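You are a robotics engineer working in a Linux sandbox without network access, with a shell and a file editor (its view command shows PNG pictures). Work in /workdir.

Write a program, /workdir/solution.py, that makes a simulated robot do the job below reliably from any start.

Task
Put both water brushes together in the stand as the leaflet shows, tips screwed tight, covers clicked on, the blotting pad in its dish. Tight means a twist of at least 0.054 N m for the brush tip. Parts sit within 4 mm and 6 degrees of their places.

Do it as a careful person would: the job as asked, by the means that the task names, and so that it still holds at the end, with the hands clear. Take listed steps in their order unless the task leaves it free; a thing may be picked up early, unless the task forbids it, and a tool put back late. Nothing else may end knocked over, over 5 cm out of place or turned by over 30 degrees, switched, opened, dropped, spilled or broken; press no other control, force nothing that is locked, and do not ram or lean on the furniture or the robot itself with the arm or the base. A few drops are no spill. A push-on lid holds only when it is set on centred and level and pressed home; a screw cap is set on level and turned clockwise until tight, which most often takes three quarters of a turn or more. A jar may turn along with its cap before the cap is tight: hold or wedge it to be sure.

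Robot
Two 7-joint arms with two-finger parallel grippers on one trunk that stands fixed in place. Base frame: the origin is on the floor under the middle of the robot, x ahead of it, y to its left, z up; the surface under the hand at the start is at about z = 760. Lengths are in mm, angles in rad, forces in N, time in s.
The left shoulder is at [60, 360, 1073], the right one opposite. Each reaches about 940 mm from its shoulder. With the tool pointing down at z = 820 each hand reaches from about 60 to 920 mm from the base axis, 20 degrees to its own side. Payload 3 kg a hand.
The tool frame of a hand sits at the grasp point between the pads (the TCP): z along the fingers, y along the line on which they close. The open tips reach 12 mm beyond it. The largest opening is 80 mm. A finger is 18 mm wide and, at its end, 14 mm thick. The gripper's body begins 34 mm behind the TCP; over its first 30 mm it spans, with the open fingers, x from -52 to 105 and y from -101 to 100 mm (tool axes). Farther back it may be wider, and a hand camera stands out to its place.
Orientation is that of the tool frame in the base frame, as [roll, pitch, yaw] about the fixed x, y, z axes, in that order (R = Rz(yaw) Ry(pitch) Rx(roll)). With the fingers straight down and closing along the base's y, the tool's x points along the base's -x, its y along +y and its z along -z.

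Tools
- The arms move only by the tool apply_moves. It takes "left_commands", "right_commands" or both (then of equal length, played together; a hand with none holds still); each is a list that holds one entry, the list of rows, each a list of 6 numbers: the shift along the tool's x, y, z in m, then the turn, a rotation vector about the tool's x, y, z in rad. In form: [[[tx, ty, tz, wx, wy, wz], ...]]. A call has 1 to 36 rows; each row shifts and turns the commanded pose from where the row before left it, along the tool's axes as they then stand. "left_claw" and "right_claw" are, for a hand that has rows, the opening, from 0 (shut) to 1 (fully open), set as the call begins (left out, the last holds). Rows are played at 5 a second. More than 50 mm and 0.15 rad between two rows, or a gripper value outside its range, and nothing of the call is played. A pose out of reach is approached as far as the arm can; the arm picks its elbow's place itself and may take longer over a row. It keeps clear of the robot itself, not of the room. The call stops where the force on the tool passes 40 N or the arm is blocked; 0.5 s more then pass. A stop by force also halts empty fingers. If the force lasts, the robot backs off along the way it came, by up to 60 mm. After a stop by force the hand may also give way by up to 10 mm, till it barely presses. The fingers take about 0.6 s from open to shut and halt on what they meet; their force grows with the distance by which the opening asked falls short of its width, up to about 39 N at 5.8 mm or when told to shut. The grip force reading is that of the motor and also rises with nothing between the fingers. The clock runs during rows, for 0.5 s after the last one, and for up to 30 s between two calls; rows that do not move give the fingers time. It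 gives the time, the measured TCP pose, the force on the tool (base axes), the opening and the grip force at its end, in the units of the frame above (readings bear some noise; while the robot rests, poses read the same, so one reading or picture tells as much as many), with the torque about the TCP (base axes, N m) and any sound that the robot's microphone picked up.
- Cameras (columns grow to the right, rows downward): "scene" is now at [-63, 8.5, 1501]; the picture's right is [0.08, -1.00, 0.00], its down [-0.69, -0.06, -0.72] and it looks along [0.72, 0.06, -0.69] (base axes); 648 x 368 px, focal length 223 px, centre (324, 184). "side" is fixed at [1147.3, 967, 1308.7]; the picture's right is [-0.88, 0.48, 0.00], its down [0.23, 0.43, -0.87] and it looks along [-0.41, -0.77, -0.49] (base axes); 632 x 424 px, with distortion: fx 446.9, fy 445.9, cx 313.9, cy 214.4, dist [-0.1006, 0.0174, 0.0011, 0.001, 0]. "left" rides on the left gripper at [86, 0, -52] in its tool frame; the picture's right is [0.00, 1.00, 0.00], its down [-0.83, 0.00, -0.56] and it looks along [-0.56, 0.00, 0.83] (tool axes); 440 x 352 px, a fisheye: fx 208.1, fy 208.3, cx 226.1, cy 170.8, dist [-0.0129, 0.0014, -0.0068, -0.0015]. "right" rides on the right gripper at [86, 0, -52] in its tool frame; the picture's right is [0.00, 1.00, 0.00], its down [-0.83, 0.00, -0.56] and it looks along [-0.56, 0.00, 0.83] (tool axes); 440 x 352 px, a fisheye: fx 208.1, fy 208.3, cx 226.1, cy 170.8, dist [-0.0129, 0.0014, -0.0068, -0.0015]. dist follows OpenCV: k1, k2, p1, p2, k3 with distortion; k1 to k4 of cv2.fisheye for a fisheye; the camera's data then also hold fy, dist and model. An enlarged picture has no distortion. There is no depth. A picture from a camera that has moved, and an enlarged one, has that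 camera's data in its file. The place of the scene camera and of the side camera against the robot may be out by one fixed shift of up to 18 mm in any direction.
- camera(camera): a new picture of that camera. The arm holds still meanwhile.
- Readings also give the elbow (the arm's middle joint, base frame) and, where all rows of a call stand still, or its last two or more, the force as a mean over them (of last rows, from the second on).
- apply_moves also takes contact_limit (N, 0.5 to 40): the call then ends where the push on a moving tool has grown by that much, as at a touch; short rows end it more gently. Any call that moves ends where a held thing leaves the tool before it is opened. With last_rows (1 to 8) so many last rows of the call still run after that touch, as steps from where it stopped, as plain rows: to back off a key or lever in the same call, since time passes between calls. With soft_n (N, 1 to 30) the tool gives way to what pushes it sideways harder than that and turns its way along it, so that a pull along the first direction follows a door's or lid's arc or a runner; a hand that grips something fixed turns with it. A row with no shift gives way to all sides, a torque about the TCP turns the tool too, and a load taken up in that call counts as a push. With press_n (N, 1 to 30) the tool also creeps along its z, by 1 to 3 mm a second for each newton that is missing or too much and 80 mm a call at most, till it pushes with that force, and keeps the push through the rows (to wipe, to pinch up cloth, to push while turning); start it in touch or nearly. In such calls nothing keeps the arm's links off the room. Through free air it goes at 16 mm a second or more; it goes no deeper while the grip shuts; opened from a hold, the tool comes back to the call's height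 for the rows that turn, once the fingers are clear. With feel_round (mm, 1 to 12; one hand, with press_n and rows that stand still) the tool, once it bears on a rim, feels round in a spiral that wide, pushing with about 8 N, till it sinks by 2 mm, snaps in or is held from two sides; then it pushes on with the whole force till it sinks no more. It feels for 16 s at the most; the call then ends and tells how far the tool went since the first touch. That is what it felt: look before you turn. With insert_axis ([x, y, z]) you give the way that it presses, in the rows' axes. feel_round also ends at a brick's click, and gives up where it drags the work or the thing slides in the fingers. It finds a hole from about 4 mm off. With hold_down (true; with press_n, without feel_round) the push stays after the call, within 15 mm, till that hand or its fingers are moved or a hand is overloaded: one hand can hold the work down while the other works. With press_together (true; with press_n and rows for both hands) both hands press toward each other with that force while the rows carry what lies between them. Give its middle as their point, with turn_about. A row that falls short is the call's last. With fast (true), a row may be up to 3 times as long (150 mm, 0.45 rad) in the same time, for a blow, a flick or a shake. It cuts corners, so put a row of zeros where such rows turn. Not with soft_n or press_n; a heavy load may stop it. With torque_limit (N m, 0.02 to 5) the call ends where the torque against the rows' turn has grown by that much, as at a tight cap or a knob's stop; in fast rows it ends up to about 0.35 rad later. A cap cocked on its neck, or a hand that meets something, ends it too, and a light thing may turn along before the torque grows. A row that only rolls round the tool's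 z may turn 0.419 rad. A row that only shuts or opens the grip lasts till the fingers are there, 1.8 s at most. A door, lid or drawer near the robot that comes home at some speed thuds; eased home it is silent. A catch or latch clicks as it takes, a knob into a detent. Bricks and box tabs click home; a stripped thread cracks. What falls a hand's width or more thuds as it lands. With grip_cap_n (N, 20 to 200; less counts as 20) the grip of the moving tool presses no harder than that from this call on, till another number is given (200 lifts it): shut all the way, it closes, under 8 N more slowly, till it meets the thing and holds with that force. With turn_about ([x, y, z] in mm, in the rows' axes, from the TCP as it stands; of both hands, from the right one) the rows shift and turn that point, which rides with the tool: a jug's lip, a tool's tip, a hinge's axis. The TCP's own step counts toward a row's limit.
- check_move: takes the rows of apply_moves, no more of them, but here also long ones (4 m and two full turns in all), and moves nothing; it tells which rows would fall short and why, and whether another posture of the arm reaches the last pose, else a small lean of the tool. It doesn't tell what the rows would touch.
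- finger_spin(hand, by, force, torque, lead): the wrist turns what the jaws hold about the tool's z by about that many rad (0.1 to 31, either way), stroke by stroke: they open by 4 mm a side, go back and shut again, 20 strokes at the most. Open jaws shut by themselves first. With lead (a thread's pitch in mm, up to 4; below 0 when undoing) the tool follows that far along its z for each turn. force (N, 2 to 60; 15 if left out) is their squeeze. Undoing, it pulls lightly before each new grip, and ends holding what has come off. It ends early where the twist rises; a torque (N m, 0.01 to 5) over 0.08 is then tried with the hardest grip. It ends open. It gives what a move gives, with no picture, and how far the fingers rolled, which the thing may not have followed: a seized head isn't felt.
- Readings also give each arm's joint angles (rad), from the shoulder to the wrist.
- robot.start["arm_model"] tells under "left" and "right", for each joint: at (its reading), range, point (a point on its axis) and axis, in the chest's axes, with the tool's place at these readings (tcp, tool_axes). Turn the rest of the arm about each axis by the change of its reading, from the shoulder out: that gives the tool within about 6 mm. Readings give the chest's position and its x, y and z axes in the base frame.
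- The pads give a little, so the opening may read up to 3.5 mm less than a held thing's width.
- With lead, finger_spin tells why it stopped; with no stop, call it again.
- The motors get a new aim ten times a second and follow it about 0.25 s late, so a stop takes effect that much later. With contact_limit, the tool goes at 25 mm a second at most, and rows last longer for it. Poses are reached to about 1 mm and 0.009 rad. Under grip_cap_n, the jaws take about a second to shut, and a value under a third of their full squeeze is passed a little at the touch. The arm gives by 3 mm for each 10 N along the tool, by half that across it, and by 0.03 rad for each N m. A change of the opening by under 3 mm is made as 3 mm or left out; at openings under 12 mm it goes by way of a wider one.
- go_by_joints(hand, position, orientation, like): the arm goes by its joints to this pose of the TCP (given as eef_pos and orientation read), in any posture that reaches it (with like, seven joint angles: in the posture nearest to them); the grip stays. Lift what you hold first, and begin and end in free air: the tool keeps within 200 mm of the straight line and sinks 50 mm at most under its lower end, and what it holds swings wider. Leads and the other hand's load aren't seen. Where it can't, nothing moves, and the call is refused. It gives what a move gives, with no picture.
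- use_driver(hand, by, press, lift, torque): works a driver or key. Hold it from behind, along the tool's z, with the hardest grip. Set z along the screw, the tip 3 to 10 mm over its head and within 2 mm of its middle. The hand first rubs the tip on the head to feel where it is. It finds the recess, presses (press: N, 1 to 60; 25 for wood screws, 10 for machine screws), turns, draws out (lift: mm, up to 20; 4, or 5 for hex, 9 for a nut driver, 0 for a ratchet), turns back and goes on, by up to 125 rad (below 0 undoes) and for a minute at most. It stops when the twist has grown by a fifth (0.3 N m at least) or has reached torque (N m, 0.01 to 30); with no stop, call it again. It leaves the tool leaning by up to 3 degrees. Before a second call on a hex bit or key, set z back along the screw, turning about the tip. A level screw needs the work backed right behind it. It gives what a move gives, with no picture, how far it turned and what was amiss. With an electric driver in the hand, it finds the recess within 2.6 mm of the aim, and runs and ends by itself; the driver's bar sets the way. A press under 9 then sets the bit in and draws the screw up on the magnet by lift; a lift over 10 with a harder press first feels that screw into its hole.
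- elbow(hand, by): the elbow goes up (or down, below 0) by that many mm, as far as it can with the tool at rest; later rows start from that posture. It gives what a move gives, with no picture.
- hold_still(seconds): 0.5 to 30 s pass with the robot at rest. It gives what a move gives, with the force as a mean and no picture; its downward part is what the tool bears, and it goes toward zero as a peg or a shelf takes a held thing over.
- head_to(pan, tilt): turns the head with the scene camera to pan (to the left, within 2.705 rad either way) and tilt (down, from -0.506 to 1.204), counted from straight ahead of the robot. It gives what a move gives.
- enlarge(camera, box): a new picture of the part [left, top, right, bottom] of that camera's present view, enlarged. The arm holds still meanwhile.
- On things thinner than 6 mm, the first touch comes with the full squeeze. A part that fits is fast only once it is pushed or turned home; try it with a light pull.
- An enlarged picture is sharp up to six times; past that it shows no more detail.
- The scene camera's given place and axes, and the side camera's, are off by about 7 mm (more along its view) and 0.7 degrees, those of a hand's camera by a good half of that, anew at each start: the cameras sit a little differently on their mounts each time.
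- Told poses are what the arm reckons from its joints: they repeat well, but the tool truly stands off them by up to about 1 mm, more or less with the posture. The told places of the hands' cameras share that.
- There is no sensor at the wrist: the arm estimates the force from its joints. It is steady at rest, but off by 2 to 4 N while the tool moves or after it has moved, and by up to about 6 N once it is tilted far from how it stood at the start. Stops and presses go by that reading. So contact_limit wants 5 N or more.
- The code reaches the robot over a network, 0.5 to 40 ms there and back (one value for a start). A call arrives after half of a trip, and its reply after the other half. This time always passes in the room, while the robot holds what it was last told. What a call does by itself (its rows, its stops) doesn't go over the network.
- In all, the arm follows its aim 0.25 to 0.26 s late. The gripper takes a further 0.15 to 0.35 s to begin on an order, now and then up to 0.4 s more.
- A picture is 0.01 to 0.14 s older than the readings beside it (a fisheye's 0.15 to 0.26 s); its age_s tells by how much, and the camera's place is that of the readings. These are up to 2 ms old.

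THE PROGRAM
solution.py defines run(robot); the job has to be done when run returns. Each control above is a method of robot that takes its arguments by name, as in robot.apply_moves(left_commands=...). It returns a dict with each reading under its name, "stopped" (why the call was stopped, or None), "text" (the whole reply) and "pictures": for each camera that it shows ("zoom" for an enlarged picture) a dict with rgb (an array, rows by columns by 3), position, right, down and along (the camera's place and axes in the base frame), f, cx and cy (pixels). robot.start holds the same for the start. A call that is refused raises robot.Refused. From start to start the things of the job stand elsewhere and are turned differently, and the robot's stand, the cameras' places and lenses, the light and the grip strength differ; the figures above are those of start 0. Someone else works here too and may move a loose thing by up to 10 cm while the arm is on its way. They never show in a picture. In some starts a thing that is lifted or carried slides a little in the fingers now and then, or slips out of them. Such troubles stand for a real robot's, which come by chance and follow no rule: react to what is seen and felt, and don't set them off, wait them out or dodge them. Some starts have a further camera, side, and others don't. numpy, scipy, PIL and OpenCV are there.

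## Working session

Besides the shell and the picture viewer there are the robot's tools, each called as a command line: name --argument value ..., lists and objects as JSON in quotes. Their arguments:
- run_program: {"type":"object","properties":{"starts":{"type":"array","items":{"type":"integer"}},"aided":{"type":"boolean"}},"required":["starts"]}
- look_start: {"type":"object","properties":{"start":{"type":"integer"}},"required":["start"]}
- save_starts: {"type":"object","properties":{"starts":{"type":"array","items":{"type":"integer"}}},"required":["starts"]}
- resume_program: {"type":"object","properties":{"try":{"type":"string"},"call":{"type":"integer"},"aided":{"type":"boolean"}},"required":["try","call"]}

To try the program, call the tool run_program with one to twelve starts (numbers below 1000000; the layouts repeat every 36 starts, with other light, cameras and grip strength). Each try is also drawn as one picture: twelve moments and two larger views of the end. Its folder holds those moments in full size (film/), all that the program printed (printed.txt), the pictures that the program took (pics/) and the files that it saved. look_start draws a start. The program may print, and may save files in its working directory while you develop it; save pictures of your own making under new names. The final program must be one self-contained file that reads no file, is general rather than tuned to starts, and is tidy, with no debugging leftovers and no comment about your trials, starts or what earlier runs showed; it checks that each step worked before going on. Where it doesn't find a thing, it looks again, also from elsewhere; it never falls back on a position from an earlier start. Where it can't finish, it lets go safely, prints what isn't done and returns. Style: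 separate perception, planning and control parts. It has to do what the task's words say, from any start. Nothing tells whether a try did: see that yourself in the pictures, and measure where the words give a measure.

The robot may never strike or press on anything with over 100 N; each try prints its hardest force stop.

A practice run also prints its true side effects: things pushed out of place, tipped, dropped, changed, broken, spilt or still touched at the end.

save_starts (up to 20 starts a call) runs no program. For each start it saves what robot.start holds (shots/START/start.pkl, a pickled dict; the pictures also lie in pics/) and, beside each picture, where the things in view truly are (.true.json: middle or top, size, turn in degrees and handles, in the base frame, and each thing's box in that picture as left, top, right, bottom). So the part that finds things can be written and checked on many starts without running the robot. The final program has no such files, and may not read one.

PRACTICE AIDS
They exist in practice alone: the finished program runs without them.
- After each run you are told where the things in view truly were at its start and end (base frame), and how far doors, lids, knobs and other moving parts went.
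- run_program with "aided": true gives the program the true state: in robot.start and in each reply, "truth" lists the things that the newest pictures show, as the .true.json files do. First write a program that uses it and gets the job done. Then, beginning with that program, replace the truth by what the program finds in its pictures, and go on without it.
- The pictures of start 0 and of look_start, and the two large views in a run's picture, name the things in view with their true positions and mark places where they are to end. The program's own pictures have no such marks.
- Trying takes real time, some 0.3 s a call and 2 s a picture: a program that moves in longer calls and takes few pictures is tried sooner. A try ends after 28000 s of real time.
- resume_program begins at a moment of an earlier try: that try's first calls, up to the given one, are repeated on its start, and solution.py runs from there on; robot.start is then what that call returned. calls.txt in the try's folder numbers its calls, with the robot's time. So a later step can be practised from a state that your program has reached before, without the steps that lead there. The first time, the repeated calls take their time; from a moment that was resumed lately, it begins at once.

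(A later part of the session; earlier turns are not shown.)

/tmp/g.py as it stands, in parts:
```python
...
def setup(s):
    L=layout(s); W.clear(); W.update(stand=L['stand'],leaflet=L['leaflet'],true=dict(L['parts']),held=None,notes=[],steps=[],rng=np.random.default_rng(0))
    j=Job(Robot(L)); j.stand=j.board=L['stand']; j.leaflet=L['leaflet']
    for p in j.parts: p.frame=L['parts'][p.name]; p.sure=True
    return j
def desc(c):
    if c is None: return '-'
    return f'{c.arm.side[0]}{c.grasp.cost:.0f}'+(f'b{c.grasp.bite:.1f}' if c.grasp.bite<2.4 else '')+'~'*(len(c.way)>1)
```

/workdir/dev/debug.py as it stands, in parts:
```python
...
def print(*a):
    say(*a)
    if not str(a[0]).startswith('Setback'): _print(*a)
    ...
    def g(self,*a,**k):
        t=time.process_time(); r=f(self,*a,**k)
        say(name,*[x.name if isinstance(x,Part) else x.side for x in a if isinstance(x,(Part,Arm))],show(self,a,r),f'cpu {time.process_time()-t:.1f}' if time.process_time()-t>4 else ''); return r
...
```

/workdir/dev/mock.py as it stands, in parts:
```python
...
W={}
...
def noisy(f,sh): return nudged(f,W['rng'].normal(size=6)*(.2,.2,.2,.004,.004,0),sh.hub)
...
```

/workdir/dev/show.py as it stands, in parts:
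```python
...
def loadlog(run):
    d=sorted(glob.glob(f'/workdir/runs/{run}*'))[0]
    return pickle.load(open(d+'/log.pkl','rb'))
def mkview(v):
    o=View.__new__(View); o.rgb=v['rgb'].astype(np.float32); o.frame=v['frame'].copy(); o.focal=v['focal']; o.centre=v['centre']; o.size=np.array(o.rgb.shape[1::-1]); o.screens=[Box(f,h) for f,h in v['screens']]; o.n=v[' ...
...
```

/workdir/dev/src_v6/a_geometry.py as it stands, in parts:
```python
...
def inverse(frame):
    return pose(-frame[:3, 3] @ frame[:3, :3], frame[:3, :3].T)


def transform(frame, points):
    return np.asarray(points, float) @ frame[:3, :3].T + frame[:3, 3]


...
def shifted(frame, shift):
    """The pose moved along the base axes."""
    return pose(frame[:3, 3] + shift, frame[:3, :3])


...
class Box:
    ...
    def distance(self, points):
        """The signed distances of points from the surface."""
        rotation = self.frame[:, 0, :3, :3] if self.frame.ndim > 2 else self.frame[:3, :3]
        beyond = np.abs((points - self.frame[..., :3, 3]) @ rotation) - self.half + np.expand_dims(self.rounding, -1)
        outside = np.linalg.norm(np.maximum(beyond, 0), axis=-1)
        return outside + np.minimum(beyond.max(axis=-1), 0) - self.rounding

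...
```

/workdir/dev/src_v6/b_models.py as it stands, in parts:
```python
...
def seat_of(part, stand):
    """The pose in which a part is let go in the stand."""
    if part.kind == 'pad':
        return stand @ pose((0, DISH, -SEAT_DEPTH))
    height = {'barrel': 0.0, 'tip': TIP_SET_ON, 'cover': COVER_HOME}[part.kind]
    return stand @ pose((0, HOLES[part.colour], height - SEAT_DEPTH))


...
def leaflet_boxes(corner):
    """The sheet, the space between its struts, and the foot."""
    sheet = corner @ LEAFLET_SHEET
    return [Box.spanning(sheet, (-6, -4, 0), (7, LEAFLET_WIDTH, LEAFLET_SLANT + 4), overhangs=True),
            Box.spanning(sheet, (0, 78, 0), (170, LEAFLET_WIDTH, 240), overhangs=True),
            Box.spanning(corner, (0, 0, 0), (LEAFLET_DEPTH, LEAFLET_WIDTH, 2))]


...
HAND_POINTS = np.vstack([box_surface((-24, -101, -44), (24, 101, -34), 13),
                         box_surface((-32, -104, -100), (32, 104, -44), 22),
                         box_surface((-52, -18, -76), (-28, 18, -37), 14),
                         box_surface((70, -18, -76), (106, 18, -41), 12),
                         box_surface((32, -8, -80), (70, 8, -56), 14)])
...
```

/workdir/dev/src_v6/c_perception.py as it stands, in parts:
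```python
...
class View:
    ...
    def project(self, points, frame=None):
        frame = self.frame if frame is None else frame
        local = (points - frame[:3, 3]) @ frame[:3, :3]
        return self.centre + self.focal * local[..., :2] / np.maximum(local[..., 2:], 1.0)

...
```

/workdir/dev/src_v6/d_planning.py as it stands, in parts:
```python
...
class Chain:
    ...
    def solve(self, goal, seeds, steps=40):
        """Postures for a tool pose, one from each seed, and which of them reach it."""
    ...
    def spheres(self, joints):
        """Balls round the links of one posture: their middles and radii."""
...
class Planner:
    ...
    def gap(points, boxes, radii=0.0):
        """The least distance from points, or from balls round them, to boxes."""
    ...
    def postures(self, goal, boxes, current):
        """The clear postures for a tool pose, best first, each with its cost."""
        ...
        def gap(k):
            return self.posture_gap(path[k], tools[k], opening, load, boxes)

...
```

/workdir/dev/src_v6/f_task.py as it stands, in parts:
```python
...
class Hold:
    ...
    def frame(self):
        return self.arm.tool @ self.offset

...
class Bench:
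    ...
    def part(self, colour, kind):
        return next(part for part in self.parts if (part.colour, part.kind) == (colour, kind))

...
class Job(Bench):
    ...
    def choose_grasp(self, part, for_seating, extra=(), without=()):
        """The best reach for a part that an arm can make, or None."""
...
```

```bash
cd /workdir; for s in 48 44 46; do echo == $s; grep -E "TAKE|Setback|close_on|shove|STOP|measure_leaflet|REFUSED" runs/035_start$s/trace.txt | cut -c1-230; done
```

```text
== 48
[105 117s] measure_leaflet [758.82 476.76 892.53] 1.9 
[132 152s] TAKE magenta pad fetch right bite 10.0 off [ 0.  -0.  24.5] toolz [ 0. -0. -1.] open 54 cost 0.0/1.9 way [ 0.  0. 45.]
[149 175s] close_on right magenta pad w 39.4 F 25.0 dz -0.0 
[228 277s] TAKE blue barrel fetch left bite 8.0 off [ 1.94 -0.   56.48] toolz [-0.97  0.   -0.24] open 27 cost 2.3/4.0 way [ 0.  0. 45.]
[240 295s] close_on left blue barrel w 16.4 F 27.8 dz 1.1 
[304 371s] TAKE orange barrel fetch right bite 9.0 off [ 1.94 -0.   50.48] toolz [-0.97  0.   -0.24] open 27 cost 0.1/1.7 way [ 0.  0. 45.]
[316 389s] close_on right orange barrel w 16.4 F 28.3 dz 0.0 
[379 467s] choose_shove blue tip None cpu 8.6
[379 467s] TAKE blue tip shift left bite 1.5 off [10.54  1.09 10.31] toolz [-0.99 -0.1  -0.03] open 32 cost 11.1/16.8 way [ 0.  0. 45.]
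[399 506s] close_on left blue tip w 14.8 F 28.0 dz -1.4 
[436 553s] TAKE blue tip fetch right bite 6.5 off [ 5.46 -0.01 10.67] toolz [-0.99  0.   -0.12] open 26 cost 0.4/1.3 way [ 0.  0. 45.]
[456 580s] close_on right blue tip w 15.2 F 27.4 dz 1.0 
[511 741s] STOP finger_spin the twist at the wrist rose to the torque asked for
[513 753s] STOP finger_spin the twist at the wrist rose to the torque asked for
[542 788s] TAKE orange tip fetch left bite 6.5 off [ 5.46  0.   10.67] toolz [-0.99 -0.   -0.12] open 26 cost 0.4/1.3 way [ 0.  0. 45.]
[552 803s] close_on left orange tip w 15.2 F 28.0 dz 0.5 
[612 976s] STOP finger_spin the twist at the wrist rose to the torque asked for
[614 990s] STOP finger_spin the twist at the wrist rose to the torque asked for
[644 1027s] TAKE blue cover fetch left bite 6.5 off [ 5.46  0.   26.67] toolz [-0.99 -0.   -0.12] open 25 cost 0.4/1.4 way [ 0.  0. 45.]
[661 1050s] close_on left blue cover w 14.0 F 28.4 dz 0.5 
[722 1130s] TAKE orange cover fetch right bite 6.5 off [ 5.5  0.  26. ] toolz [-1. -0.  0.] open 25 cost 0.9/3.9 way [ 0.  0. 45.]
[745 1162s] close_on right orange cover w 14.0 F 28.3 dz 0.9 
== 44
[98 112s] measure_leaflet [576.58 534.26 892.43] -1.7 
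[123 144s] TAKE magenta pad fetch right bite 10.0 off [-0.  -0.  24.5] toolz [ 0.  0. -1.] open 54 cost 0.0/1.2 way [ 0.  0. 45.]
[143 173s] close_on right magenta pad w 39.2 F 25.2 dz 0.2 
[160 192s] STOP apply_moves stopped in row 4 (right hand): the held thing left the tool; the commanded pose is now the measured one
[160 192s] Setback: the right arm was stopped: stopped in row 4 (right hand): the held thing left the tool; the commanded pose is now the measured one.
[189 230s] TAKE magenta pad fetch left bite 10.0 off [-0.   0.  24.5] toolz [ 0. -0. -1.] open 54 cost 0.0/0.7 way [ 0.  0. 45.]
[207 257s] close_on left magenta pad w 39.2 F 24.3 dz 0.2 
[368 449s] TAKE blue barrel fetch left bite 6.4 off [ 5.46  0.   56.67] toolz [-0.99 -0.   -0.12] open 27 cost 2.6/3.8 way [ 0.  0. 45.]
[383 470s] close_on left blue barrel w 16.2 F 28.1 dz 0.7 
[467 573s] TAKE orange barrel fetch right bite 9.0 off [ 1.94  0.   50.48] toolz [-0.97  0.   -0.24] open 27 cost 0.1/1.1 way [ 0.  0. 45.]
[481 593s] close_on right orange barrel w 16.4 F 28.0 dz 0.6 
[547 676s] TAKE blue tip fetch left bite 6.5 off [ 5.5  -0.08 10.  ] toolz [-1.    0.01 -0.  ] open 26 cost 0.9/2.1 way [ 0.  0. 45.]
[561 697s] close_on left blue tip w 15.2 F 27.6 dz 0.1 
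[623 870s] STOP finger_spin the twist at the wrist rose to the torque asked for
[625 884s] STOP finger_spin the twist at the wrist rose to the torque asked for
[656 922s] TAKE orange tip fetch right bite 3.2 off [8.75 0.35 9.02] toolz [-0.99 -0.04 -0.12] open 28 cost 7.3/8.4 way [ 0.  0. 45.]
[671 943s] close_on right orange tip w 15.2 F 27.6 dz 0.1 
[733 1116s] STOP finger_spin the twist at the wrist rose to the torque asked for
[735 1136s] STOP finger_spin the twist at the wrist rose to the torque asked for
[769 1180s] TAKE blue cover fetch left bite 6.5 off [ 5.5  0.  26. ] toolz [-1. -0.  0.] open 25 cost 0.9/2.0 way [ 0.  0. 45.]
[780 1195s] close_on left blue cover w 14.0 F 28.0 dz 0.3 
[840 1272s] TAKE orange cover fetch left bite 6.5 off [ 5.5  0.  26. ] toolz [-1. -0.  0.] open 32 cost 2.9/4.0 way [ 0.  0. 45.]
[858 1300s] close_on left orange cover w 14.0 F 28.6 dz 0.6 
== 46
[100 110s] measure_leaflet [643.8  470.88 892.31] 4.9 
[125 144s] TAKE magenta pad fetch right bite 10.0 off [ 0.   -1.25 26.11] toolz [ 0.    0.21 -0.98] open 54 cost 1.0/2.2 way [ 0.  0. 45.]
[143 170s] close_on right magenta pad w 39.2 F 23.8 dz 0.2 
[268 322s] TAKE blue barrel fetch left bite 9.0 off [ 1.94  0.   50.48] toolz [-0.97 -0.   -0.24] open 22 cost 1.1/2.2 way [ 0.  0. 45.]
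[282 342s] close_on left blue barrel w 16.2 F 30.9 dz -0.2 
[344 417s] TAKE orange barrel fetch right bite 9.0 off [ 1.94 -0.   50.48] toolz [-0.97 -0.   -0.24] open 27 cost 0.1/1.2 way [ 0.  0. 45.]
[356 435s] close_on right orange barrel w 16.2 F 30.7 dz 0.8 
[421 518s] TAKE blue tip fetch right bite 6.5 off [5.46 0.03 8.67] toolz [-0.99 -0.01 -0.12] open 26 cost 0.6/1.6 way [ 0.  0. 45.]
[440 545s] close_on right blue tip w 15.4 F 31.1 dz 0.3 
[499 714s] STOP finger_spin the twist at the wrist rose to the torque asked for
[501 732s] STOP finger_spin the twist at the wrist rose to the torque asked for
[503 748s] STOP finger_spin the twist at the wrist rose to the torque asked for
[505 762s] STOP finger_spin the twist at the wrist rose to the torque asked for
[533 796s] TAKE orange tip shift right bite 4.9 off [ 4.   -0.02  0.  ] toolz [-1.    0.01 -0.  ] open 32 cost 5.0/5.2 way [ 0.  0. 45.]
[548 817s] close_on right orange tip w 14.6 F 31.2 dz 0.1 
[585 865s] TAKE orange tip fetch left bite 6.5 off [ 5.46  0.04 10.67] toolz [-0.99 -0.01 -0.12] open 26 cost 0.4/1.3 way [ 0.  0. 45.]
[605 894s] close_on left orange tip w 15.1 F 30.8 dz 0.1 
[666 1069s] STOP finger_spin the twist at the wrist rose to the torque asked for
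[668 1082s] STOP finger_spin the twist at the wrist rose to the torque asked for
[697 1120s] TAKE blue cover fetch left bite 6.5 off [ 5.5 -0.  26. ] toolz [-1.  0. -0.] open 20 cost 1.9/4.0 way [ 0.  0. 45.]
[705 1130s] Setback: the blue cover is no longer where it was.
[734 1165s] TAKE blue cover fetch right bite 6.5 off [ 5.5  0.  36. ] toolz [-1. -0.  0.] open 25 cost 2.2/3.8 way [ 0.  0. 45.]
[753 1191s] close_on right blue cover w 14.0 F 31.1 dz 0.6 
[817 1275s] TAKE orange cover fetch left bite 6.5 off [ 5.46  0.   26.67] toolz [-0.99 -0.   -0.12] open 25 cost 0.4/1.3 way [ 0.  0. 45.]
[827 1290s] close_on left orange cover w 14.0 F 30.6 dz 0.7 
```

View /workdir/runs/035_start57/film.png

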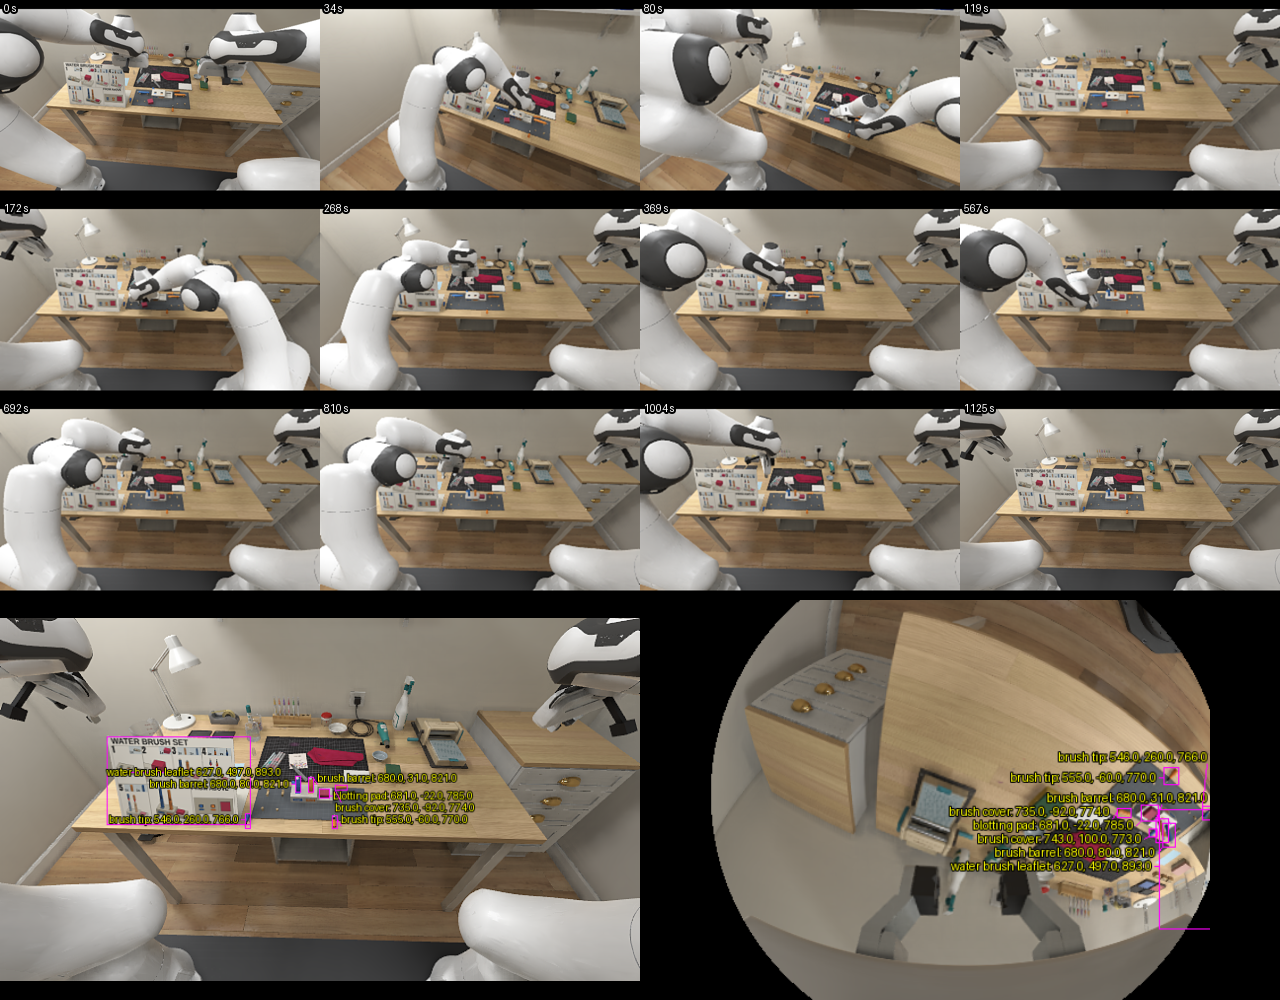

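```bash
cd /workdir; cat /tmp/g.py; echo ------; cat /tmp/top.py; echo ------; cat dev/mock.py; echo -----; cat /tmp/edit1.py; grep -nE "blue tip" runs/035_start57/trace.txt | sed -n 1,30p | cut -c1-220
```

```text
import sys; sys.argv=['x']
__name__='m'; exec(open('/workdir/dev/mock.py').read())
def setup(s):
    L=layout(s); W.clear(); W.update(stand=L['stand'],leaflet=L['leaflet'],true=dict(L['parts']),held=None,notes=[],steps=[],rng=np.random.default_rng(0))
    j=Job(Robot(L)); j.stand=j.board=L['stand']; j.leaflet=L['leaflet']
    for p in j.parts: p.frame=L['parts'][p.name]; p.sure=True
    return j
def desc(c):
    if c is None: return '-'
    return f'{c.arm.side[0]}{c.grasp.cost:.0f}'+(f'b{c.grasp.bite:.1f}' if c.grasp.bite<2.4 else '')+'~'*(len(c.way)>1)
------
import sys; A=sys.argv[1:]
exec(open('/tmp/g.py').read())
def top(j,text,S=0.95,extra=()):
    im=np.full((int(400*S),int(620*S),3),255,np.uint8); B=inverse(j.board)
    def px(P): P=transform(B,P); return np.column_stack([(330-P[:,1])*S,(220-P[:,0])*S])
    def poly(P,c,fill=False):
        h=cv2.convexHull((px(P)*8).astype(np.int32))
        cv2.fillConvexPoly(im,h,c,cv2.LINE_AA,3) if fill else cv2.polylines(im,[h],True,c,1,cv2.LINE_AA,3)
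    for b in bench_boxes(j.board)+stand_boxes(j.stand): poly(transform(b.frame,corners(-b.half,b.half)),(90,90,90))
    b=leaflet_boxes(j.leaflet)[0]; poly(transform(b.frame,corners(-b.half,b.half)),(0,160,0))
    for p in j.parts:
        for v,m in p.shape.pieces: poly(transform(p.frame,v),{'blue':(200,90,0),'orange':(0,130,255),'magenta':(160,0,200)}[p.colour] if m=='colour' else (60,60,60),True)
    for P in extra: poly(P,(0,0,255))
    cv2.putText(im,text+f' {j.board[:2,3].round()}',(3,14),0,0.5,(0,0,0),1); return im
if __name__=='m' and A: sheet([top(setup(int(s)),s) for s in A],2)
------
"""usage: mock.py [-v] [-seed n] layouts...   kinematic mock with perfect perception"""
exec(open('/workdir/dev/lab.py').read())
import traceback,warnings; warnings.simplefilter('ignore')
ARGS=sys.argv[1:]; VERB='-v' in ARGS; SEED=int(ARGS[ARGS.index('-seed')+1]) if '-seed' in ARGS else 0
if '-seed' in ARGS: del ARGS[ARGS.index('-seed'):ARGS.index('-seed')+2]
W={}
def layout(s):
    L=pickle.load(open(sorted(glob.glob(f'/workdir/runs/*_start{s}/layout.pkl'))[-1],'rb'))
    T=[(*t['centre'][:2],t['yaw']) for t in L['start']['truth'] if 'leaflet' in t['name']]+[{12:(758,475,-88),26:(598,459,-96)}.get(s)]
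    if T[0]: x,y,w=T[0]; R=turn(Z*(w+90)*DEG); L['leaflet']=pose(np.array((x,y,892.5))-R@(96.5,210,132.5),R)
    return L
class Robot:
    class Refused(Exception): pass
    def __init__(s,L):
        s.start=L['start']; chest=pose(s.start['chest position'],np.array(s.start['chest axes']).T)
        s.ch={k:Chain(s.start['arm_model'][k],chest,1) for k in('left','right')}
        for c in s.ch.values(): c.JOINT_MARGIN=0.02; c.LEAST_ELBOW_BEND=0.47
        s.q={k:np.array(s.start[k+'_joint angles']) for k in s.ch}; s.T={k:s.ch[k].forward(s.q[k])[0][0] for k in s.ch}; s.w={k:80. for k in s.ch}; s.n=0; s.swings=0
    def rep(s,text='',stopped=None):
        s.n+=1; r=dict(text=text,stopped=stopped)
        for k in s.ch: r.update({k+'_eef_pos':s.T[k][:3,3],k+'_orientation':Rotation.from_matrix(s.T[k][:3,:3]).as_euler('xyz'),k+'_joint angles':s.q[k],k+'_gripper_width':s.w[k]})
        if W['held']: k,n,o=W['held']; W['true'][n]=s.T[k]@o
        return r
    def apply_moves(s,**a):
        for k in s.ch:
            if k+'_commands' not in a: continue
            if k+'_claw' in a:
                s.w[k]=a[k+'_claw']*80
                if s.w[k]==0 and W.get('taking'):
                    n,g=W['taking']; s.w[k]=g.width-1; sh=W['shape'][n]
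                    o=nudged(centred(inverse(s.T[k])@W['true'][n],sh,g.width),W['rng'].normal(size=6)*(.4,.1,.4,.004,.02,.004),sh.hub); W['held']=(k,n,o); W['taking']=None
                elif W['held'] and W['held'][0]==k: W['held']=None
            for r in a[k+'_commands'][0]:
                if not any(r): continue
                s.T[k]=s.T[k]@pose(np.array(r[:3])*1000,turn(r[3:]))
                (q,),(ok,)=s.ch[k].solve(s.T[k],s.q[k]); s.q[k]=q
                if not ok: W['notes'].append('SHORT '+'<'.join(f.name for f in traceback.extract_stack()[-8:-4])); break
        return s.rep('snap' if 'press_n' in a else '')
    def go_by_joints(s,hand,position,orientation,like):
        s.T[hand]=pose(position,Rotation.from_euler('xyz',orientation).as_matrix()); s.q[hand]=s.ch[hand].solve(s.T[hand],np.array(like))[0][0]; s.swings+=1; return s.rep()
    def finger_spin(s,**a): return s.rep('fingers rolled: 0.1 rad','twist')
    def hold_still(s,**a): return s.rep()
    head_to=hold_still
class V:
    def __init__(s,f): s.frame=f; s.screens=[]
    eye=property(lambda s:s.frame[:3,3])
Arm.look=lambda s,p:V(s.tool@s.mount)
def hv(s,t,w): s.rest(*s.arms); return V(pose((-60,0,1500)))
Bench.head_view=hv
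def noisy(f,sh): return nudged(f,W['rng'].normal(size=6)*(.2,.2,.2,.004,.004,0),sh.hub)
spot_stand=lambda *a:(1,W['stand']); white_balance=lambda *a:None; spot_leaflet=lambda *a:W['leaflet']; open_at_foot=lambda *a:1
def fit_leaflet(v,g):
    if len(v)<2: W['notes'].append(f'leaflet views {len(v)}')
    return Fit(W['leaflet'],1.0)
def calibrate(v,g):
    if len(v)<5: W['notes'].append(f'cal views {len(v)}')
    return Fit(W['stand'],1.0*(len(v)>2),np.eye(4))
fit_stand=lambda *a,**k:Fit(W['stand'],1.0)
spot_parts=lambda v,parts,*a:{p:W['true'][p.name] for p in parts}
def measure_lying(v,p,*a):
    if len(v)<2: W['notes'].append(f'{len(v)} views of {p.name}')
    return noisy(W['true'][p.name],p.shape) if v else None
def fit_part(v,p,g,*a,**k):
    who=traceback.extract_stack()[-2].name
    return Fit(W['true'][p.name] if who=='look_in_hand' else g,1.0,None,1.0)
def hook(cls,name,before=None,after=None):
    f=getattr(cls,name)
    def g(s,*a,**k):
        if before: before(s,*a)
        r=f(s,*a,**k)
        if after: after(s,r,*a)
        return r
    setattr(cls,name,g)
def tk(s,p,R):
    arm,g=R.arm,R.grasp; a=[R.postures]
    W['taking']=(p.name,g); T=p.frame@inverse(g.offset)
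    b=getattr(g,'bite',0); W['steps'].append(f"{p.colour[0]}{p.kind[:3]}{'*' if traceback.extract_stack()[-3].name=='shift' else ''}{arm.side[0].upper()}{g.cost:.0f}"+(f'b{b:.1f}' if b<2.5 else '')+'~'*(len(R.way)>1))
    if VERB: print('take',p.name,arm.side,'off',inverse(g.offset)[:3,3],'z',T[:3,2],f'open {g.opening:.0f} cost {g.cost:.1f} bite {b:.1f}',a[0][0])
hook(Job,'take',tk)
def sv(s,r,p,R):
    way=R.push
    f=W['true'][p.name]; sw=math.remainder(heading_of(way)-heading_of(f[:3,2]),math.pi); e=f[:3,3]
    W['true'][p.name]=pose(e+way,turn(Z*sw))@pose(-e)@f
    T=R.arm.tool; W['steps'].append(f"{p.colour[0]}{p.kind[:3]}>>{R.arm.side[0].upper()}{R.grasp.cost:.0f}{way[:2].round()}"+'~'*(len(R.way)>1))
    if VERB: print('shove',way,T[:3,:3],R.grasp)
hook(Job,'shove',None,sv)
def ld(s,r): 
    for p in s.parts:
        if p.name==W['last']: W['true'][p.name]=p.frame
hook(Job,'lay_down',lambda s:W.update(last=s.hold.part.name),ld)
hook(Bench,'post_watcher',None,lambda s,r,*a:r is None and W['notes'].append('no watcher '+s.hold.part.name))
def displace(L,rng):
    j=Job(Robot(L)); j.stand=j.board=L['stand']; j.leaflet=L['leaflet']
    for p in j.parts: p.frame=L['parts'][p.name]
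    while True:
        p=j.parts[rng.integers(7)]; h=p.hub+level(rng.uniform(0,7))*rng.uniform(30,100); r=transform(inverse(j.board),h)
        for floor in (-40,-34,-35):
            f=j.board@lying(p.shape,np.array([r[0],r[1],floor]),rng.uniform(0,7)); V=transform(f,p.shape.vertices())
            g=Planner.gap(V,j.boxes(p)); gh=Planner.gap(V[np.argsort(V[:,2])[:3]],j.boxes(p))
            if -0.6<g and gh<0.6 and Planner.gap(V+Z*7,j.boxes(p))>3 and r[0]>-170:
                L['parts'][p.name]=f; return f'[{p.name} to {r[:2].round()} {heading_of(f[:3,2])/DEG:.0f}]'
def play(s):
    L=layout(s); note=displace(L,np.random.default_rng(SEED*100+s)) if SEED>=100 else ''; W.clear(); W.update(stand=L['stand'],leaflet=L['leaflet'],true=dict(L['parts']),held=None,notes=[],steps=[],rng=np.random.default_rng(SEED))
    r=Robot(L); W['shape']={p.name:p.shape for p in Job(r).parts}; t=time.process_time()
    global print
    import builtins
    print=lambda *a:W['notes'].append(a[0].replace('Setback: the ','')) if not VERB else builtins.print(*a)
    try: run(r)
    except Exception: traceback.print_exc()
    print=builtins.print
    N={}
    for n in W['notes']: N[n]=N.get(n,0)+1
    print(s,note,f'cpu {time.process_time()-t:.0f} sw {r.swings}',*W['steps'],'|',*[f'{k}{"" if v==1 else f" x{v}"}' for k,v in N.items()],flush=True)
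if __name__=='__main__':
    for s in ARGS:
        if s!='-v': play(int(s))
-----
def sub(f,a,b):
    s=open(f).read(); assert s.count(a)==1,(f,a,s.count(a)); open(f,'w').write(s.replace(a,b))
def cut(f,a,b,new):
    s=open(f).read(); i=s.index(a); j=s.index(b,i); open(f,'w').write(s[:i]+new+s[j:])
A,B,C,D,E,F=[f'/workdir/dev/src/{n}.py' for n in('a_geometry','b_models','c_perception','d_planning','e_control','f_task')]
35:[205 251s]  spot missing ['blue tip']
36:[205 251s]  spot missing ['blue tip']
94:[466 578s]  fit measure_lying blue tip [594.71 265.93 764.81] hd -177 tilt 101.1 sup 0.89 cov 0.82 d [-1.01  0.82 -0.68] [-4.76 -1.1  -0.02]  
95:[466 578s]  fit measure_lying blue tip [623.76 264.21 766.39] hd -11 tilt 93.2 sup 0.34 cov 0.73 d [-0.28 -0.47  4.5 ] [-18.29   6.42   0.39]  
96:[466 578s] choose_shove blue tip left bite 2.7 off [ -2.9    3.34 -60.55] toolz [-0.95  0.23  0.21] open 80 cost 3.5/18.2 way [  0. -60.  34.] push [-31.14  -4.74   0.  ] cpu 34.8
97:[488 643s] shove blue tip [575.48 261.44 767.51] 
101:[510 671s]  fit measure_lying blue tip [561.87 257.57 764.47] hd -174 tilt 101.1 sup 0.88 cov 0.83 d [-0.61  0.67 -0.38] [-1.75 -1.07 -0.01]  
102:[510 671s]  fit measure_lying blue tip [591.77 260.44 765.35] hd 6 tilt 93.9 sup 0.36 cov 0.78 d [-0.43 -0.29  4.94] [-1.22  6.14  0.1 ]  
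103:[510 671s] choose_shove blue tip left bite 2.5 off [  6.69  -5.91 -59.48] toolz [-0.89  0.46 -0.  ] open 80 cost 5.9/18.4 way [  0. -60.  34.] push [-14.93  -1.49   0.  ] cpu 17.3
104:[528 719s] shove blue tip [559.73 256.92 767.19] 
108:[548 745s]  fit measure_lying blue tip [545.75 258.74 764.88] hd 180 tilt 100.5 sup 0.89 cov 0.84 d [-0.8   0.8  -0.36] [-0.09 -0.53 -0.  ]  
109:[548 745s]  fit measure_lying blue tip [574.73 255.38 766.59] hd -14 tilt 90.9 sup 0.48 cov 0.75 d [-0.47 -0.56  4.21] [-13.81   8.91  -0.06]  
110:[548 745s] choose_shove blue tip None cpu 5.8
111:[548 745s] Setback: the blue tip cannot be reached.
115:[567 778s]  fit measure_lying blue tip [545.79 258.92 764.91] hd -180 tilt 100.4 sup 0.71 cov 0.85 d [-0.73  0.7   0.39] [ 0.03 -0.4   0.  ]  
116:[567 778s]  fit measure_lying blue tip [575.08 254.91 765.1 ] hd -14 tilt 95.8 sup 0.43 cov 0.77 d [-0.96  0.12  3.94] [-14.21   3.96  -0.03]  
117:[567 778s] choose_shove blue tip None cpu 5.8
118:[567 778s] Setback: the blue tip cannot be reached.
122:[587 811s]  fit measure_lying blue tip [545.95 258.76 765.25] hd 180 tilt 100.6 sup 0.72 cov 0.85 d [-0.36  0.82  0.22] [-0.03 -0.64 -0.  ]  
123:[587 811s]  fit measure_lying blue tip [574.95 254.74 765.79] hd -14 tilt 93.7 sup 0.44 cov 0.76 d [-0.78 -0.    3.69] [-14.25   6.03   0.12]  
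124:[587 811s] choose_shove blue tip None cpu 6.6
125:[587 811s] Setback: the blue tip cannot be reached.
129:[607 844s]  fit measure_lying blue tip [545.89 258.97 765.13] hd -180 tilt 100.0 sup 0.72 cov 0.84 d [-0.97  0.71  0.5 ] [ 0.   -0.04  0.  ]  
130:[607 844s]  fit measure_lying blue tip [575.11 255.01 765.57] hd -14 tilt 95.5 sup 0.42 cov 0.77 d [-0.99  0.04  3.77] [-14.27   4.28   0.06]  
131:[607 844s] choose_shove blue tip None cpu 5.7
132:[607 844s] Setback: the blue tip cannot be reached.
136:[627 878s]  fit measure_lying blue tip [545.89 258.71 764.68] hd 180 tilt 100.7 sup 0.73 cov 0.85 d [-1.03  0.71  0.52] [-0.08 -0.65  0.  ]  
137:[627 878s]  fit measure_lying blue tip [575.   255.03 765.46] hd -14 tilt 95.0 sup 0.44 cov 0.77 d [-0.98 -0.19  3.67] [-13.96   4.79   0.22]  
138:[627 878s] choose_shove blue tip None cpu 5.8
139:[627 878s] Setback: the blue tip cannot be reached.
```

```bash
cd /workdir; cat dev/show.py; grep -n "" runs/035_start48/trace.txt | awk -F'[][ ]' '$2>=360 && $2<=440' | cut -c1-220
```

```text
exec(open('/workdir/dev/lab.py').read())
def loadlog(run):
    d=sorted(glob.glob(f'/workdir/runs/{run}*'))[0]
    return pickle.load(open(d+'/log.pkl','rb'))
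def mkview(v):
    o=View.__new__(View); o.rgb=v['rgb'].astype(np.float32); o.frame=v['frame'].copy(); o.focal=v['focal']; o.centre=v['centre']; o.size=np.array(o.rgb.shape[1::-1]); o.screens=[Box(f,h) for f,h in v['screens']]; o.n=v['n']; return o
def shape_of(e):
    for s in [PAD,BARREL,COVER,TIPS.get(e['colour'],PAD)]+([standing_shape(e['colour'],0),standing_shape(e['colour'],1)] if e['colour'] in HOLES else []):
        if s.name==e['kind'] and (s.name!='barrel' or abs(s.pieces[0][0][0,2]-e['pieces'][0][0][0,2])<1): return s
def views_of(e,V):
    vs=[mkview(V[n]) for n in e['views']]
    for v,f in zip(vs,e.get('frames',[])): v.frame=f.copy()
    return vs
def others_of(e):
    out=[]
    for k,c,f in e['others']:
        s={'pad':PAD,'barrel':BARREL,'cover':COVER,'tip':TIPS.get(c),'label':labels(np.eye(4))[0].shape}[k]; out.append(Part(s,c,f))
    return out
if __name__=='__main__':
    L,V=loadlog(sys.argv[1]); lo,hi=int(sys.argv[2]),int(sys.argv[3]); who=sys.argv[4] if len(sys.argv)>4 else ''
    ims=[]
    for e in L:
        if e['what']=='fit' and e['views'] and lo<=max(e['views'])<=hi and who in e['who']:
            for v in views_of(e,V): ims.append(draw(v,[(shape_of(e),e['frame'])],1,[Box(f,h) for f,h in e['boxes']],f"{v.n} {e['who']} {e['support']:.2f} {e['cover']:.2f}"))
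    print(len(ims),[i.shape for i in ims[:3]]); sheet(ims[:12],min(4,len(ims)))
67:[364 450s]  stand [779.96   4.89 800.03] -0.66 sup 0.95
68:[364 450s]  spot missing []
69:[364 450s]  spot missing []
70:[379 467s]  fit measure_lying blue tip [858.79 232.46 764.67] hd -91 tilt 98.7 sup 0.79 cov 0.82 d [-4.14 -1.11 -0.63] [-0.93  1.34 -0.  ]  
71:[379 467s]  fit measure_lying blue tip [860.55 258.52 771.63] hd 82 tilt 98.3 sup 0.52 cov 0.71 d [3.19 0.8  1.29] [-8.22  1.57  0.09]  
72:[379 467s] choose_shove blue tip None cpu 8.6
73:[379 467s] TAKE blue tip shift left bite 1.5 off [10.54  1.09 10.31] toolz [-0.99 -0.1  -0.03] open 32 cost 11.1/16.8 way [ 0.  0. 45.]
74:[395 498s]  fit last_look blue tip [859.15 234.21 764.84] hd -90 tilt 99.4 sup 0.82 cov 0.75 d [ 0.06 -0.12 -1.76] [ 0.94 -0.71  0.  ]  
75:[399 506s] close_on left blue tip w 14.8 F 28.0 dz -1.4 
76:[411 527s] lay_down  
77:[419 535s]  stand [779.97   4.79 800.03] -0.66 sup 0.95
78:[419 535s]  spot missing []
79:[419 535s]  spot missing []
80:[436 553s]  fit measure_lying blue tip [686.33 -13.96 771.91] hd -149 tilt 100.8 sup 0.94 cov 0.92 d [-1.47 -0.17 -0.26] [ 0.56 -0.82  0.01]  
81:[436 553s]  fit measure_lying blue tip [713.3   -0.85 773.04] hd 20 tilt 88.3 sup 0.31 cov 0.85 d [-2.23  0.24  5.32] [-9.8  11.63 -0.39]  
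82:[436 553s] TAKE blue tip fetch right bite 6.5 off [ 5.46 -0.01 10.67] toolz [-0.99  0.   -0.12] open 26 cost 0.4/1.3 way [ 0.  0. 45.]
```

```bash
cd /workdir; cat > /tmp/lf.py <<'E'
import sys; sys.argv=['x']; __name__='m'
exec(open('/workdir/dev/show.py').read())
L,V=loadlog('035_start48')
ns=sorted({e['views'][0] for e in L if e['what']=='spot'}); print(ns)
prev=None; ims=[]
for n in ns:
    v=mkview(V[n]); g=cv2.cvtColor(V[n]['rgb'],cv2.COLOR_RGB2GRAY).astype(np.float32)
    P=v.project(np.array([[700,300,830.]])) if hasattr(v,'project') else None
    P=np.array(P[0] if isinstance(P,tuple) else P).reshape(-1)[:2]
    x,y=int(P[0]),int(P[1]); x=max(x,45)
    c=g[max(0,y-60):y+60,x-45:x+45]
    if prev is not None and prev.shape==c.shape: print(n,x,y,cv2.phaseCorrelate(prev,c))
    prev=c
E
python3 /tmp/lf.py; sed -n 1,3p runs/035_start48/calls.txt | cut -c1-300; ls runs/035_start48
```

```text
[112, 115, 185, 212, 289, 364, 419, 525, 626, 707]
115 48 179 ((0.04224307719299247, 0.006804906079764805), 0.9718023244539896)
185 48 179 ((-0.028185381503533335, 0.0004632067974554843), 0.9584395273526509)
212 48 179 ((0.017409198325083253, 0.032291692154402085), 0.9771073261896769)
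289 48 179 ((-0.0337765717692875, -0.006788920390441433), 0.9691130480942902)
364 48 179 ((0.029212498407112264, -0.014130756006451861), 0.9754938648365162)
419 48 179 ((-3.0754219406012524, -1.0019925965993295), 0.6927205092818649)
525 48 179 ((-0.007913343054951838, -0.03266646990174138), 0.9667078494584119)
626 48 179 ((-0.012742537174467827, 0.023417419502450798), 0.967264328179536)
707 48 179 ((-0.033738527129088425, -0.011854964451536887), 0.9700700192981296)
1 2.2 s go_by_joints
2 3.8 s go_by_joints
3 5.3 s go_by_joints
calls.txt
film
film.png
log.pkl
pics
printed.txt
solution.py
trace.txt
```

```bash
cd /workdir; sed -n 362,420p runs/035_start48/calls.txt | awk '{printf "%s:%s:%s  ", $1,$2,$4}'; echo; ls runs/035_start48/film; ls runs/035_start48/pics | tr '\n' ' ' | cut -c1-1500; python3 dev/show.py 035_start48 365 400
```

```text
362:448.9:head_to  363:449.9:hold_still  364:449.9:enlarge  365:452.1:go_by_joints  366:453.2:go_by_joints  367:455.1:go_by_joints  368:457.0:go_by_joints  369:458.1:go_by_joints  370:459.1:hold_still  371:459.1:enlarge  372:460.0:go_by_joints  373:461.1:go_by_joints  374:462.2:go_by_joints  375:463.4:go_by_joints  376:464.5:go_by_joints  377:465.6:go_by_joints  378:466.6:hold_still  379:466.6:enlarge  380:480.1:apply_moves  381:481.5:go_by_joints  382:482.7:go_by_joints  383:484.4:go_by_joints  384:486.0:go_by_joints  385:487.5:go_by_joints  386:488.8:go_by_joints  387:490.1:go_by_joints  388:491.3:go_by_joints  389:492.5:go_by_joints  390:493.7:go_by_joints  391:494.9:go_by_joints  392:495.8:go_by_joints  393:496.8:go_by_joints  394:497.8:hold_still  395:497.8:enlarge  396:499.1:apply_moves  397:501.6:apply_moves  398:503.5:apply_moves  399:505.6:apply_moves  400:507.4:apply_moves  401:510.3:go_by_joints  402:511.2:go_by_joints  403:512.1:go_by_joints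  404:513.8:go_by_joints  405:514.9:go_by_joints  406:515.8:go_by_joints  407:517.5:go_by_joints  408:518.8:apply_moves  409:522.8:apply_moves  410:524.9:apply_moves  411:526.6:apply_moves  412:527.7:go_by_joints  413:528.7:go_by_joints  414:529.8:go_by_joints  415:531.1:go_by_joints  416:532.9:go_by_joints  417:533.9:head_to  418:534.9:hold_still  419:534.9:enlarge  420:537.3:go_by_joints  
00_0s.png
01_35s.png
02_82s.png
03_119s.png
04_187s.png
05_261s.png
06_406s.png
07_561s.png
08_741s.png
09_864s.png
10_1097s.png
11_1236s.png
000_left.json 000_left.png 000_right.json 000_right.png 000_scene.json 000_scene.png 000_side.json 000_side.png 008_zoom.json 008_zoom.png 012_zoom.json 012_zoom.png 018_zoom.json 018_zoom.png 022_zoom.json 022_zoom.png 029_zoom.json 029_zoom.png 047_zoom.json 047_zoom.png 055_zoom.json 055_zoom.png 066_zoom.json 066_zoom.png 072_zoom.json 072_zoom.png 080_zoom.json 080_zoom.png 089_zoom.json 089_zoom.png 107_zoom.json 107_zoom.png 113_zoom.json 113_zoom.png 124_zoom.json 124_zoom.png 133_zoom.json 133_zoom.png 136_zoom.json 136_zoom.png 143_zoom.json 143_zoom.png 156_zoom.json 156_zoom.png 167_zoom.json 167_zoom.png 184_zoom.json 184_zoom.png 189_zoom.json 189_zoom.png 209_zoom.json 209_zoom.png 216_zoom.json 216_zoom.png 222_zoom.json 222_zoom.png 235_zoom.json 235_zoom.png 245_zoom.json 245_zoom.png 253_zoom.json 253_zoom.png 263_zoom.json 263_zoom.png 271_zoom.json 271_zoom.png 294_zoom.json 294_zoom.png 296_zoom.json 296_zoom.png 300_zoom.json 300_zoom.png 302_zoom.json 302_zoom.png 313_zoom.json 313_zoom.png 328_zoom.json 328_zoom.png 334_zoom.json 334_zoom.png 344_zoom.json 344_zoom.png 352_zoom.json 352_zoom.png 375_zoom.json 375_zoom.png 377_zoom.json 377_zoom.png 381_zoom.json 381_zoom.png 383_zoom.json 383_zoom.png 394_zoom.json 394_zoom.png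 407_zoom.json 407_zoom.png 415_zoom.json 415_zoom.png 423_zoom.json 423_zoom.png 440_zoom.json 440_zoom.png 466_zoom.json 466_zoom.png 472_zoom.json 472_zoom.png 483_zoom.json 483_zoom.png 497_zoom.json 497_zoom.png 519_zoom.js
5 [(440, 440, 3), (440, 440, 3), (440, 440, 3)]
```

View /workdir/runs/035_start48/film.png

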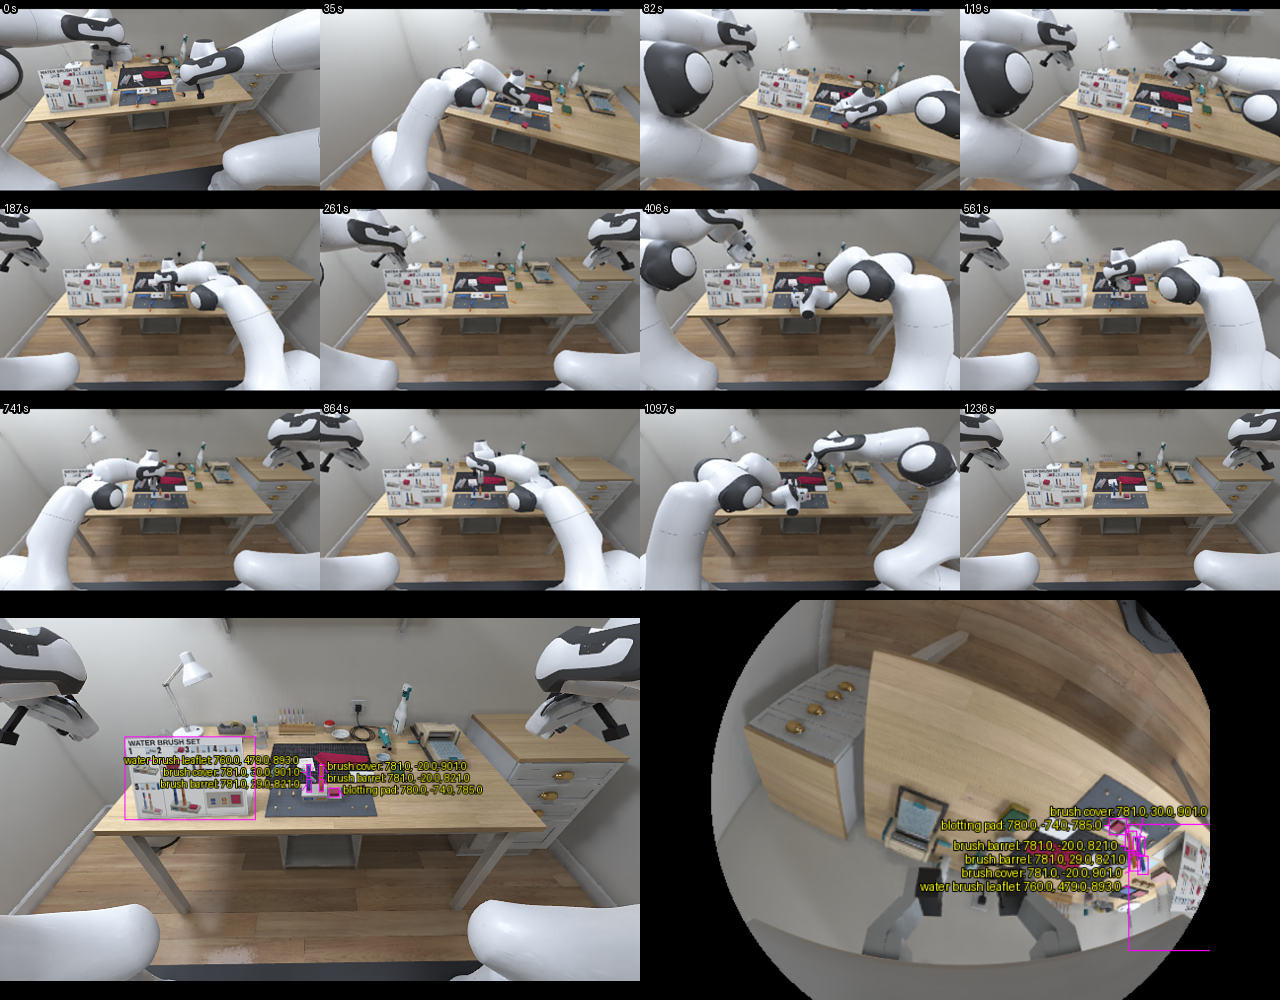

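```bash
cd /workdir; cp solution.py /tmp/solution_035.py; cat > /tmp/p12.py <<'E'
exec(open('/tmp/g.py').read())
j=setup(12)
for p in j.parts[:3]: p.frame=seat_of(p,j.stand); p.seated=True
tip=j.part('blue','tip')
for trial in range(3):
    tip.frame=noisy(W['true']['blue tip'],tip.shape)
    R=j.choose_grasp(tip,False); T=tip.frame@inverse(R.grasp.offset); pl=R.arm.planner; LB=leaflet_boxes(j.leaflet)
    print(desc(R),inverse(R.grasp.offset)[:3,3],T[:3,:3].round(2),R.way,R.postures[0])
    q=R.postures[0]
    for dz in (45,22,0):
        G=shifted(T,Z*dz); q=pl.chain.solve(G,q)[0][0]; m,r=pl.chain.spheres(q)
        print(dz,'hand',[round(pl.gap(transform(G,HAND_POINTS),[b]),1) for b in LB],'balls',np.min([b.distance(m)-r for b in LB],axis=0).round(0))
E
export OMP_NUM_THREADS=1 OPENBLAS_NUM_THREADS=1; python3 /tmp/p12.py
cat > solution.py <<'E'
def run(robot):
    for k in ('left_eef_pos','left_orientation','left_joint angles','left_wrist_force'): print(k,robot.start.get(k))
    r=robot.camera(camera='scene')
    print([(t['name'],t.get('centre'),t.get('yaw')) for t in r.get('truth',[]) if 'leaflet' in t['name']])
    raise SystemError('diagnostic only')
E
```

```text
l6 [ 8.65  0.89 10.25] [[ 0.27 -0.96  0.1 ]
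 [-0.95 -0.24  0.21]
 [-0.18 -0.15 -0.97]] [array([ 0.,  0., 45.])] [ 0.6   1.44 -1.06  0.8   0.89  1.2   1.8 ]
45 hand [np.float64(19.1), np.float64(40.0), np.float64(40.0)] balls [471. 342. 290. 241. 192. 162. 129.  77.  18.  12.   5.   9.  25.  74.  29.]
22 hand [np.float64(22.8), np.float64(40.0), np.float64(40.0)] balls [467. 334. 280. 231. 182. 152. 121.  73.  10.  21.  10.   9.  17.  85.  30.]
0 hand [np.float64(26.3), np.float64(40.0), np.float64(40.0)] balls [462. 324. 269. 221. 171. 142. 113.  69.   2.  30.  17.  12.  16.  84.  32.]
l4 [ 8.65  0.89 10.25] [[ 0.26 -0.96  0.1 ]
 [-0.95 -0.24  0.21]
 [-0.18 -0.15 -0.97]] [array([ 0.,  0., 45.])] [ 0.61  1.43 -1.06  0.81  0.89  1.19  1.79]
45 hand [np.float64(18.3), np.float64(40.0), np.float64(40.0)] balls [471. 343. 290. 242. 193. 162. 129.  77.  18.  11.   4.   8.  24.  74.  28.]
22 hand [np.float64(21.9), np.float64(40.0), np.float64(40.0)] balls [467. 334. 280. 232. 182. 153. 121.  73.  10.  20.  10.   9.  17.  85.  29.]
0 hand [np.float64(25.4), np.float64(40.0), np.float64(40.0)] balls [462. 325. 270. 221. 172. 143. 113.  69.   3.  29.  17.  12.  15.  84.  32.]
l6b2.3 [ 9.74  1.   10.28] [[ 0.27 -0.96  0.1 ]
 [-0.95 -0.24  0.21]
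 [-0.18 -0.15 -0.97]] [array([ 0.,  0., 45.])] [ 0.61  1.43 -1.06  0.8   0.89  1.2   1.8 ]
45 hand [np.float64(18.4), np.float64(40.0), np.float64(40.0)] balls [471. 343. 290. 242. 193. 162. 129.  77.  18.  11.   4.   8.  25.  74.  28.]
22 hand [np.float64(22.0), np.float64(40.0), np.float64(40.0)] balls [467. 334. 280. 232. 182. 152. 121.  73.  10.  20.  10.   9.  17.  85.  29.]
0 hand [np.float64(25.5), np.float64(40.0), np.float64(40.0)] balls [462. 325. 270. 221. 172. 143. 113.  69.   3.  29.  17.  12.  15.  84.  32.]
```

resume_program --try "035_start48" --call 394 --aided true

```text
start 48: the program crashed; ended at 498 s after 1 calls; force stops 0; side effects: none; picture: runs/036_start48/film.png
truly, at the start (base frame, mm): blotting pad middle [653.0, -65.0, 776.0], turned -16.0 degrees; brush barrel middle [790.0, 130.0, 780.0], turned 180.0 degrees; brush barrel middle [790.0, -170.0, 780.0], turned 0.0 degrees; brush tip middle [859.0, 232.0, 766.0], turned 3.0 degrees; brush cover middle [707.0, 47.0, 773.0], turned -106.0 degrees; brush tip middle [658.0, 62.0, 771.0], turned 113.0 degrees; brush cover middle [729.0, -290.0, 768.0], turned -37.0 degrees; brush stand middle [780.0, -23.0, 783.0], turned -90.0 degrees; project board middle [750.0, -20.0, 770.0], turned -90.0 degrees; water brush leaflet middle [758.0, 475.0, 893.0], turned -88.0 degrees
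truly, at the end (base frame, mm): blotting pad middle [780.0, -74.0, 785.0], turned 0.0 degrees; brush barrel middle [780.0, 30.0, 821.0], turned 90.0 degrees; brush barrel middle [780.0, -20.0, 821.0], turned 90.0 degrees; brush tip middle [859.0, 232.0, 766.0], turned 3.0 degrees; brush cover middle [707.0, 47.0, 773.0], turned -106.0 degrees; brush tip middle [658.0, 62.0, 771.0], turned 113.0 degrees; brush cover middle [729.0, -290.0, 768.0], turned -37.0 degrees; blue card middle [935.0, 335.0, 760.0], its own corners [[876.0, 372.0, 760.0], [881.0, 290.0, 760.0], [994.0, 298.0, 760.0], [989.0, 380.0, 760.0]], 100% lying open; harbour brush pen middle [988.0, 180.0, 770.0], turned -105.0 degrees; lagoon brush pen middle [1006.0, 188.0, 770.0], turned 72.0 degrees; foxglove brush pen middle [1013.0, 160.0, 770.0], turned -95.0 degrees; melon brush pen middle [999.0, 136.0, 770.0], turned -103.0 degrees; rosehip brush pen middle [1009.0, 148.0, 770.0], turned 74.0 degrees; brush head middle [970.0, 72.0, 772.0], turned 149.0 degrees; water brush middle [914.0, 31.0, 772.0], turned 146.0 degrees; gift box lid middle [935.0, 480.0, 788.0], turned -94.0 degrees
left_eef_pos [857.8, 248.9, 823.0]
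left_orientation [-2.998, 0.145, -1.305]
left_joint angles [0.597, 1.414, -1.026, 0.819, 0.892, 1.185, 1.773]
left_wrist_force [-1.0, -1.7, 1.2]
[]
Traceback (most recent call last):
  File "solution.py", line 5, in run
    raise SystemError('diagnostic only')
SystemError: diagnostic only
```

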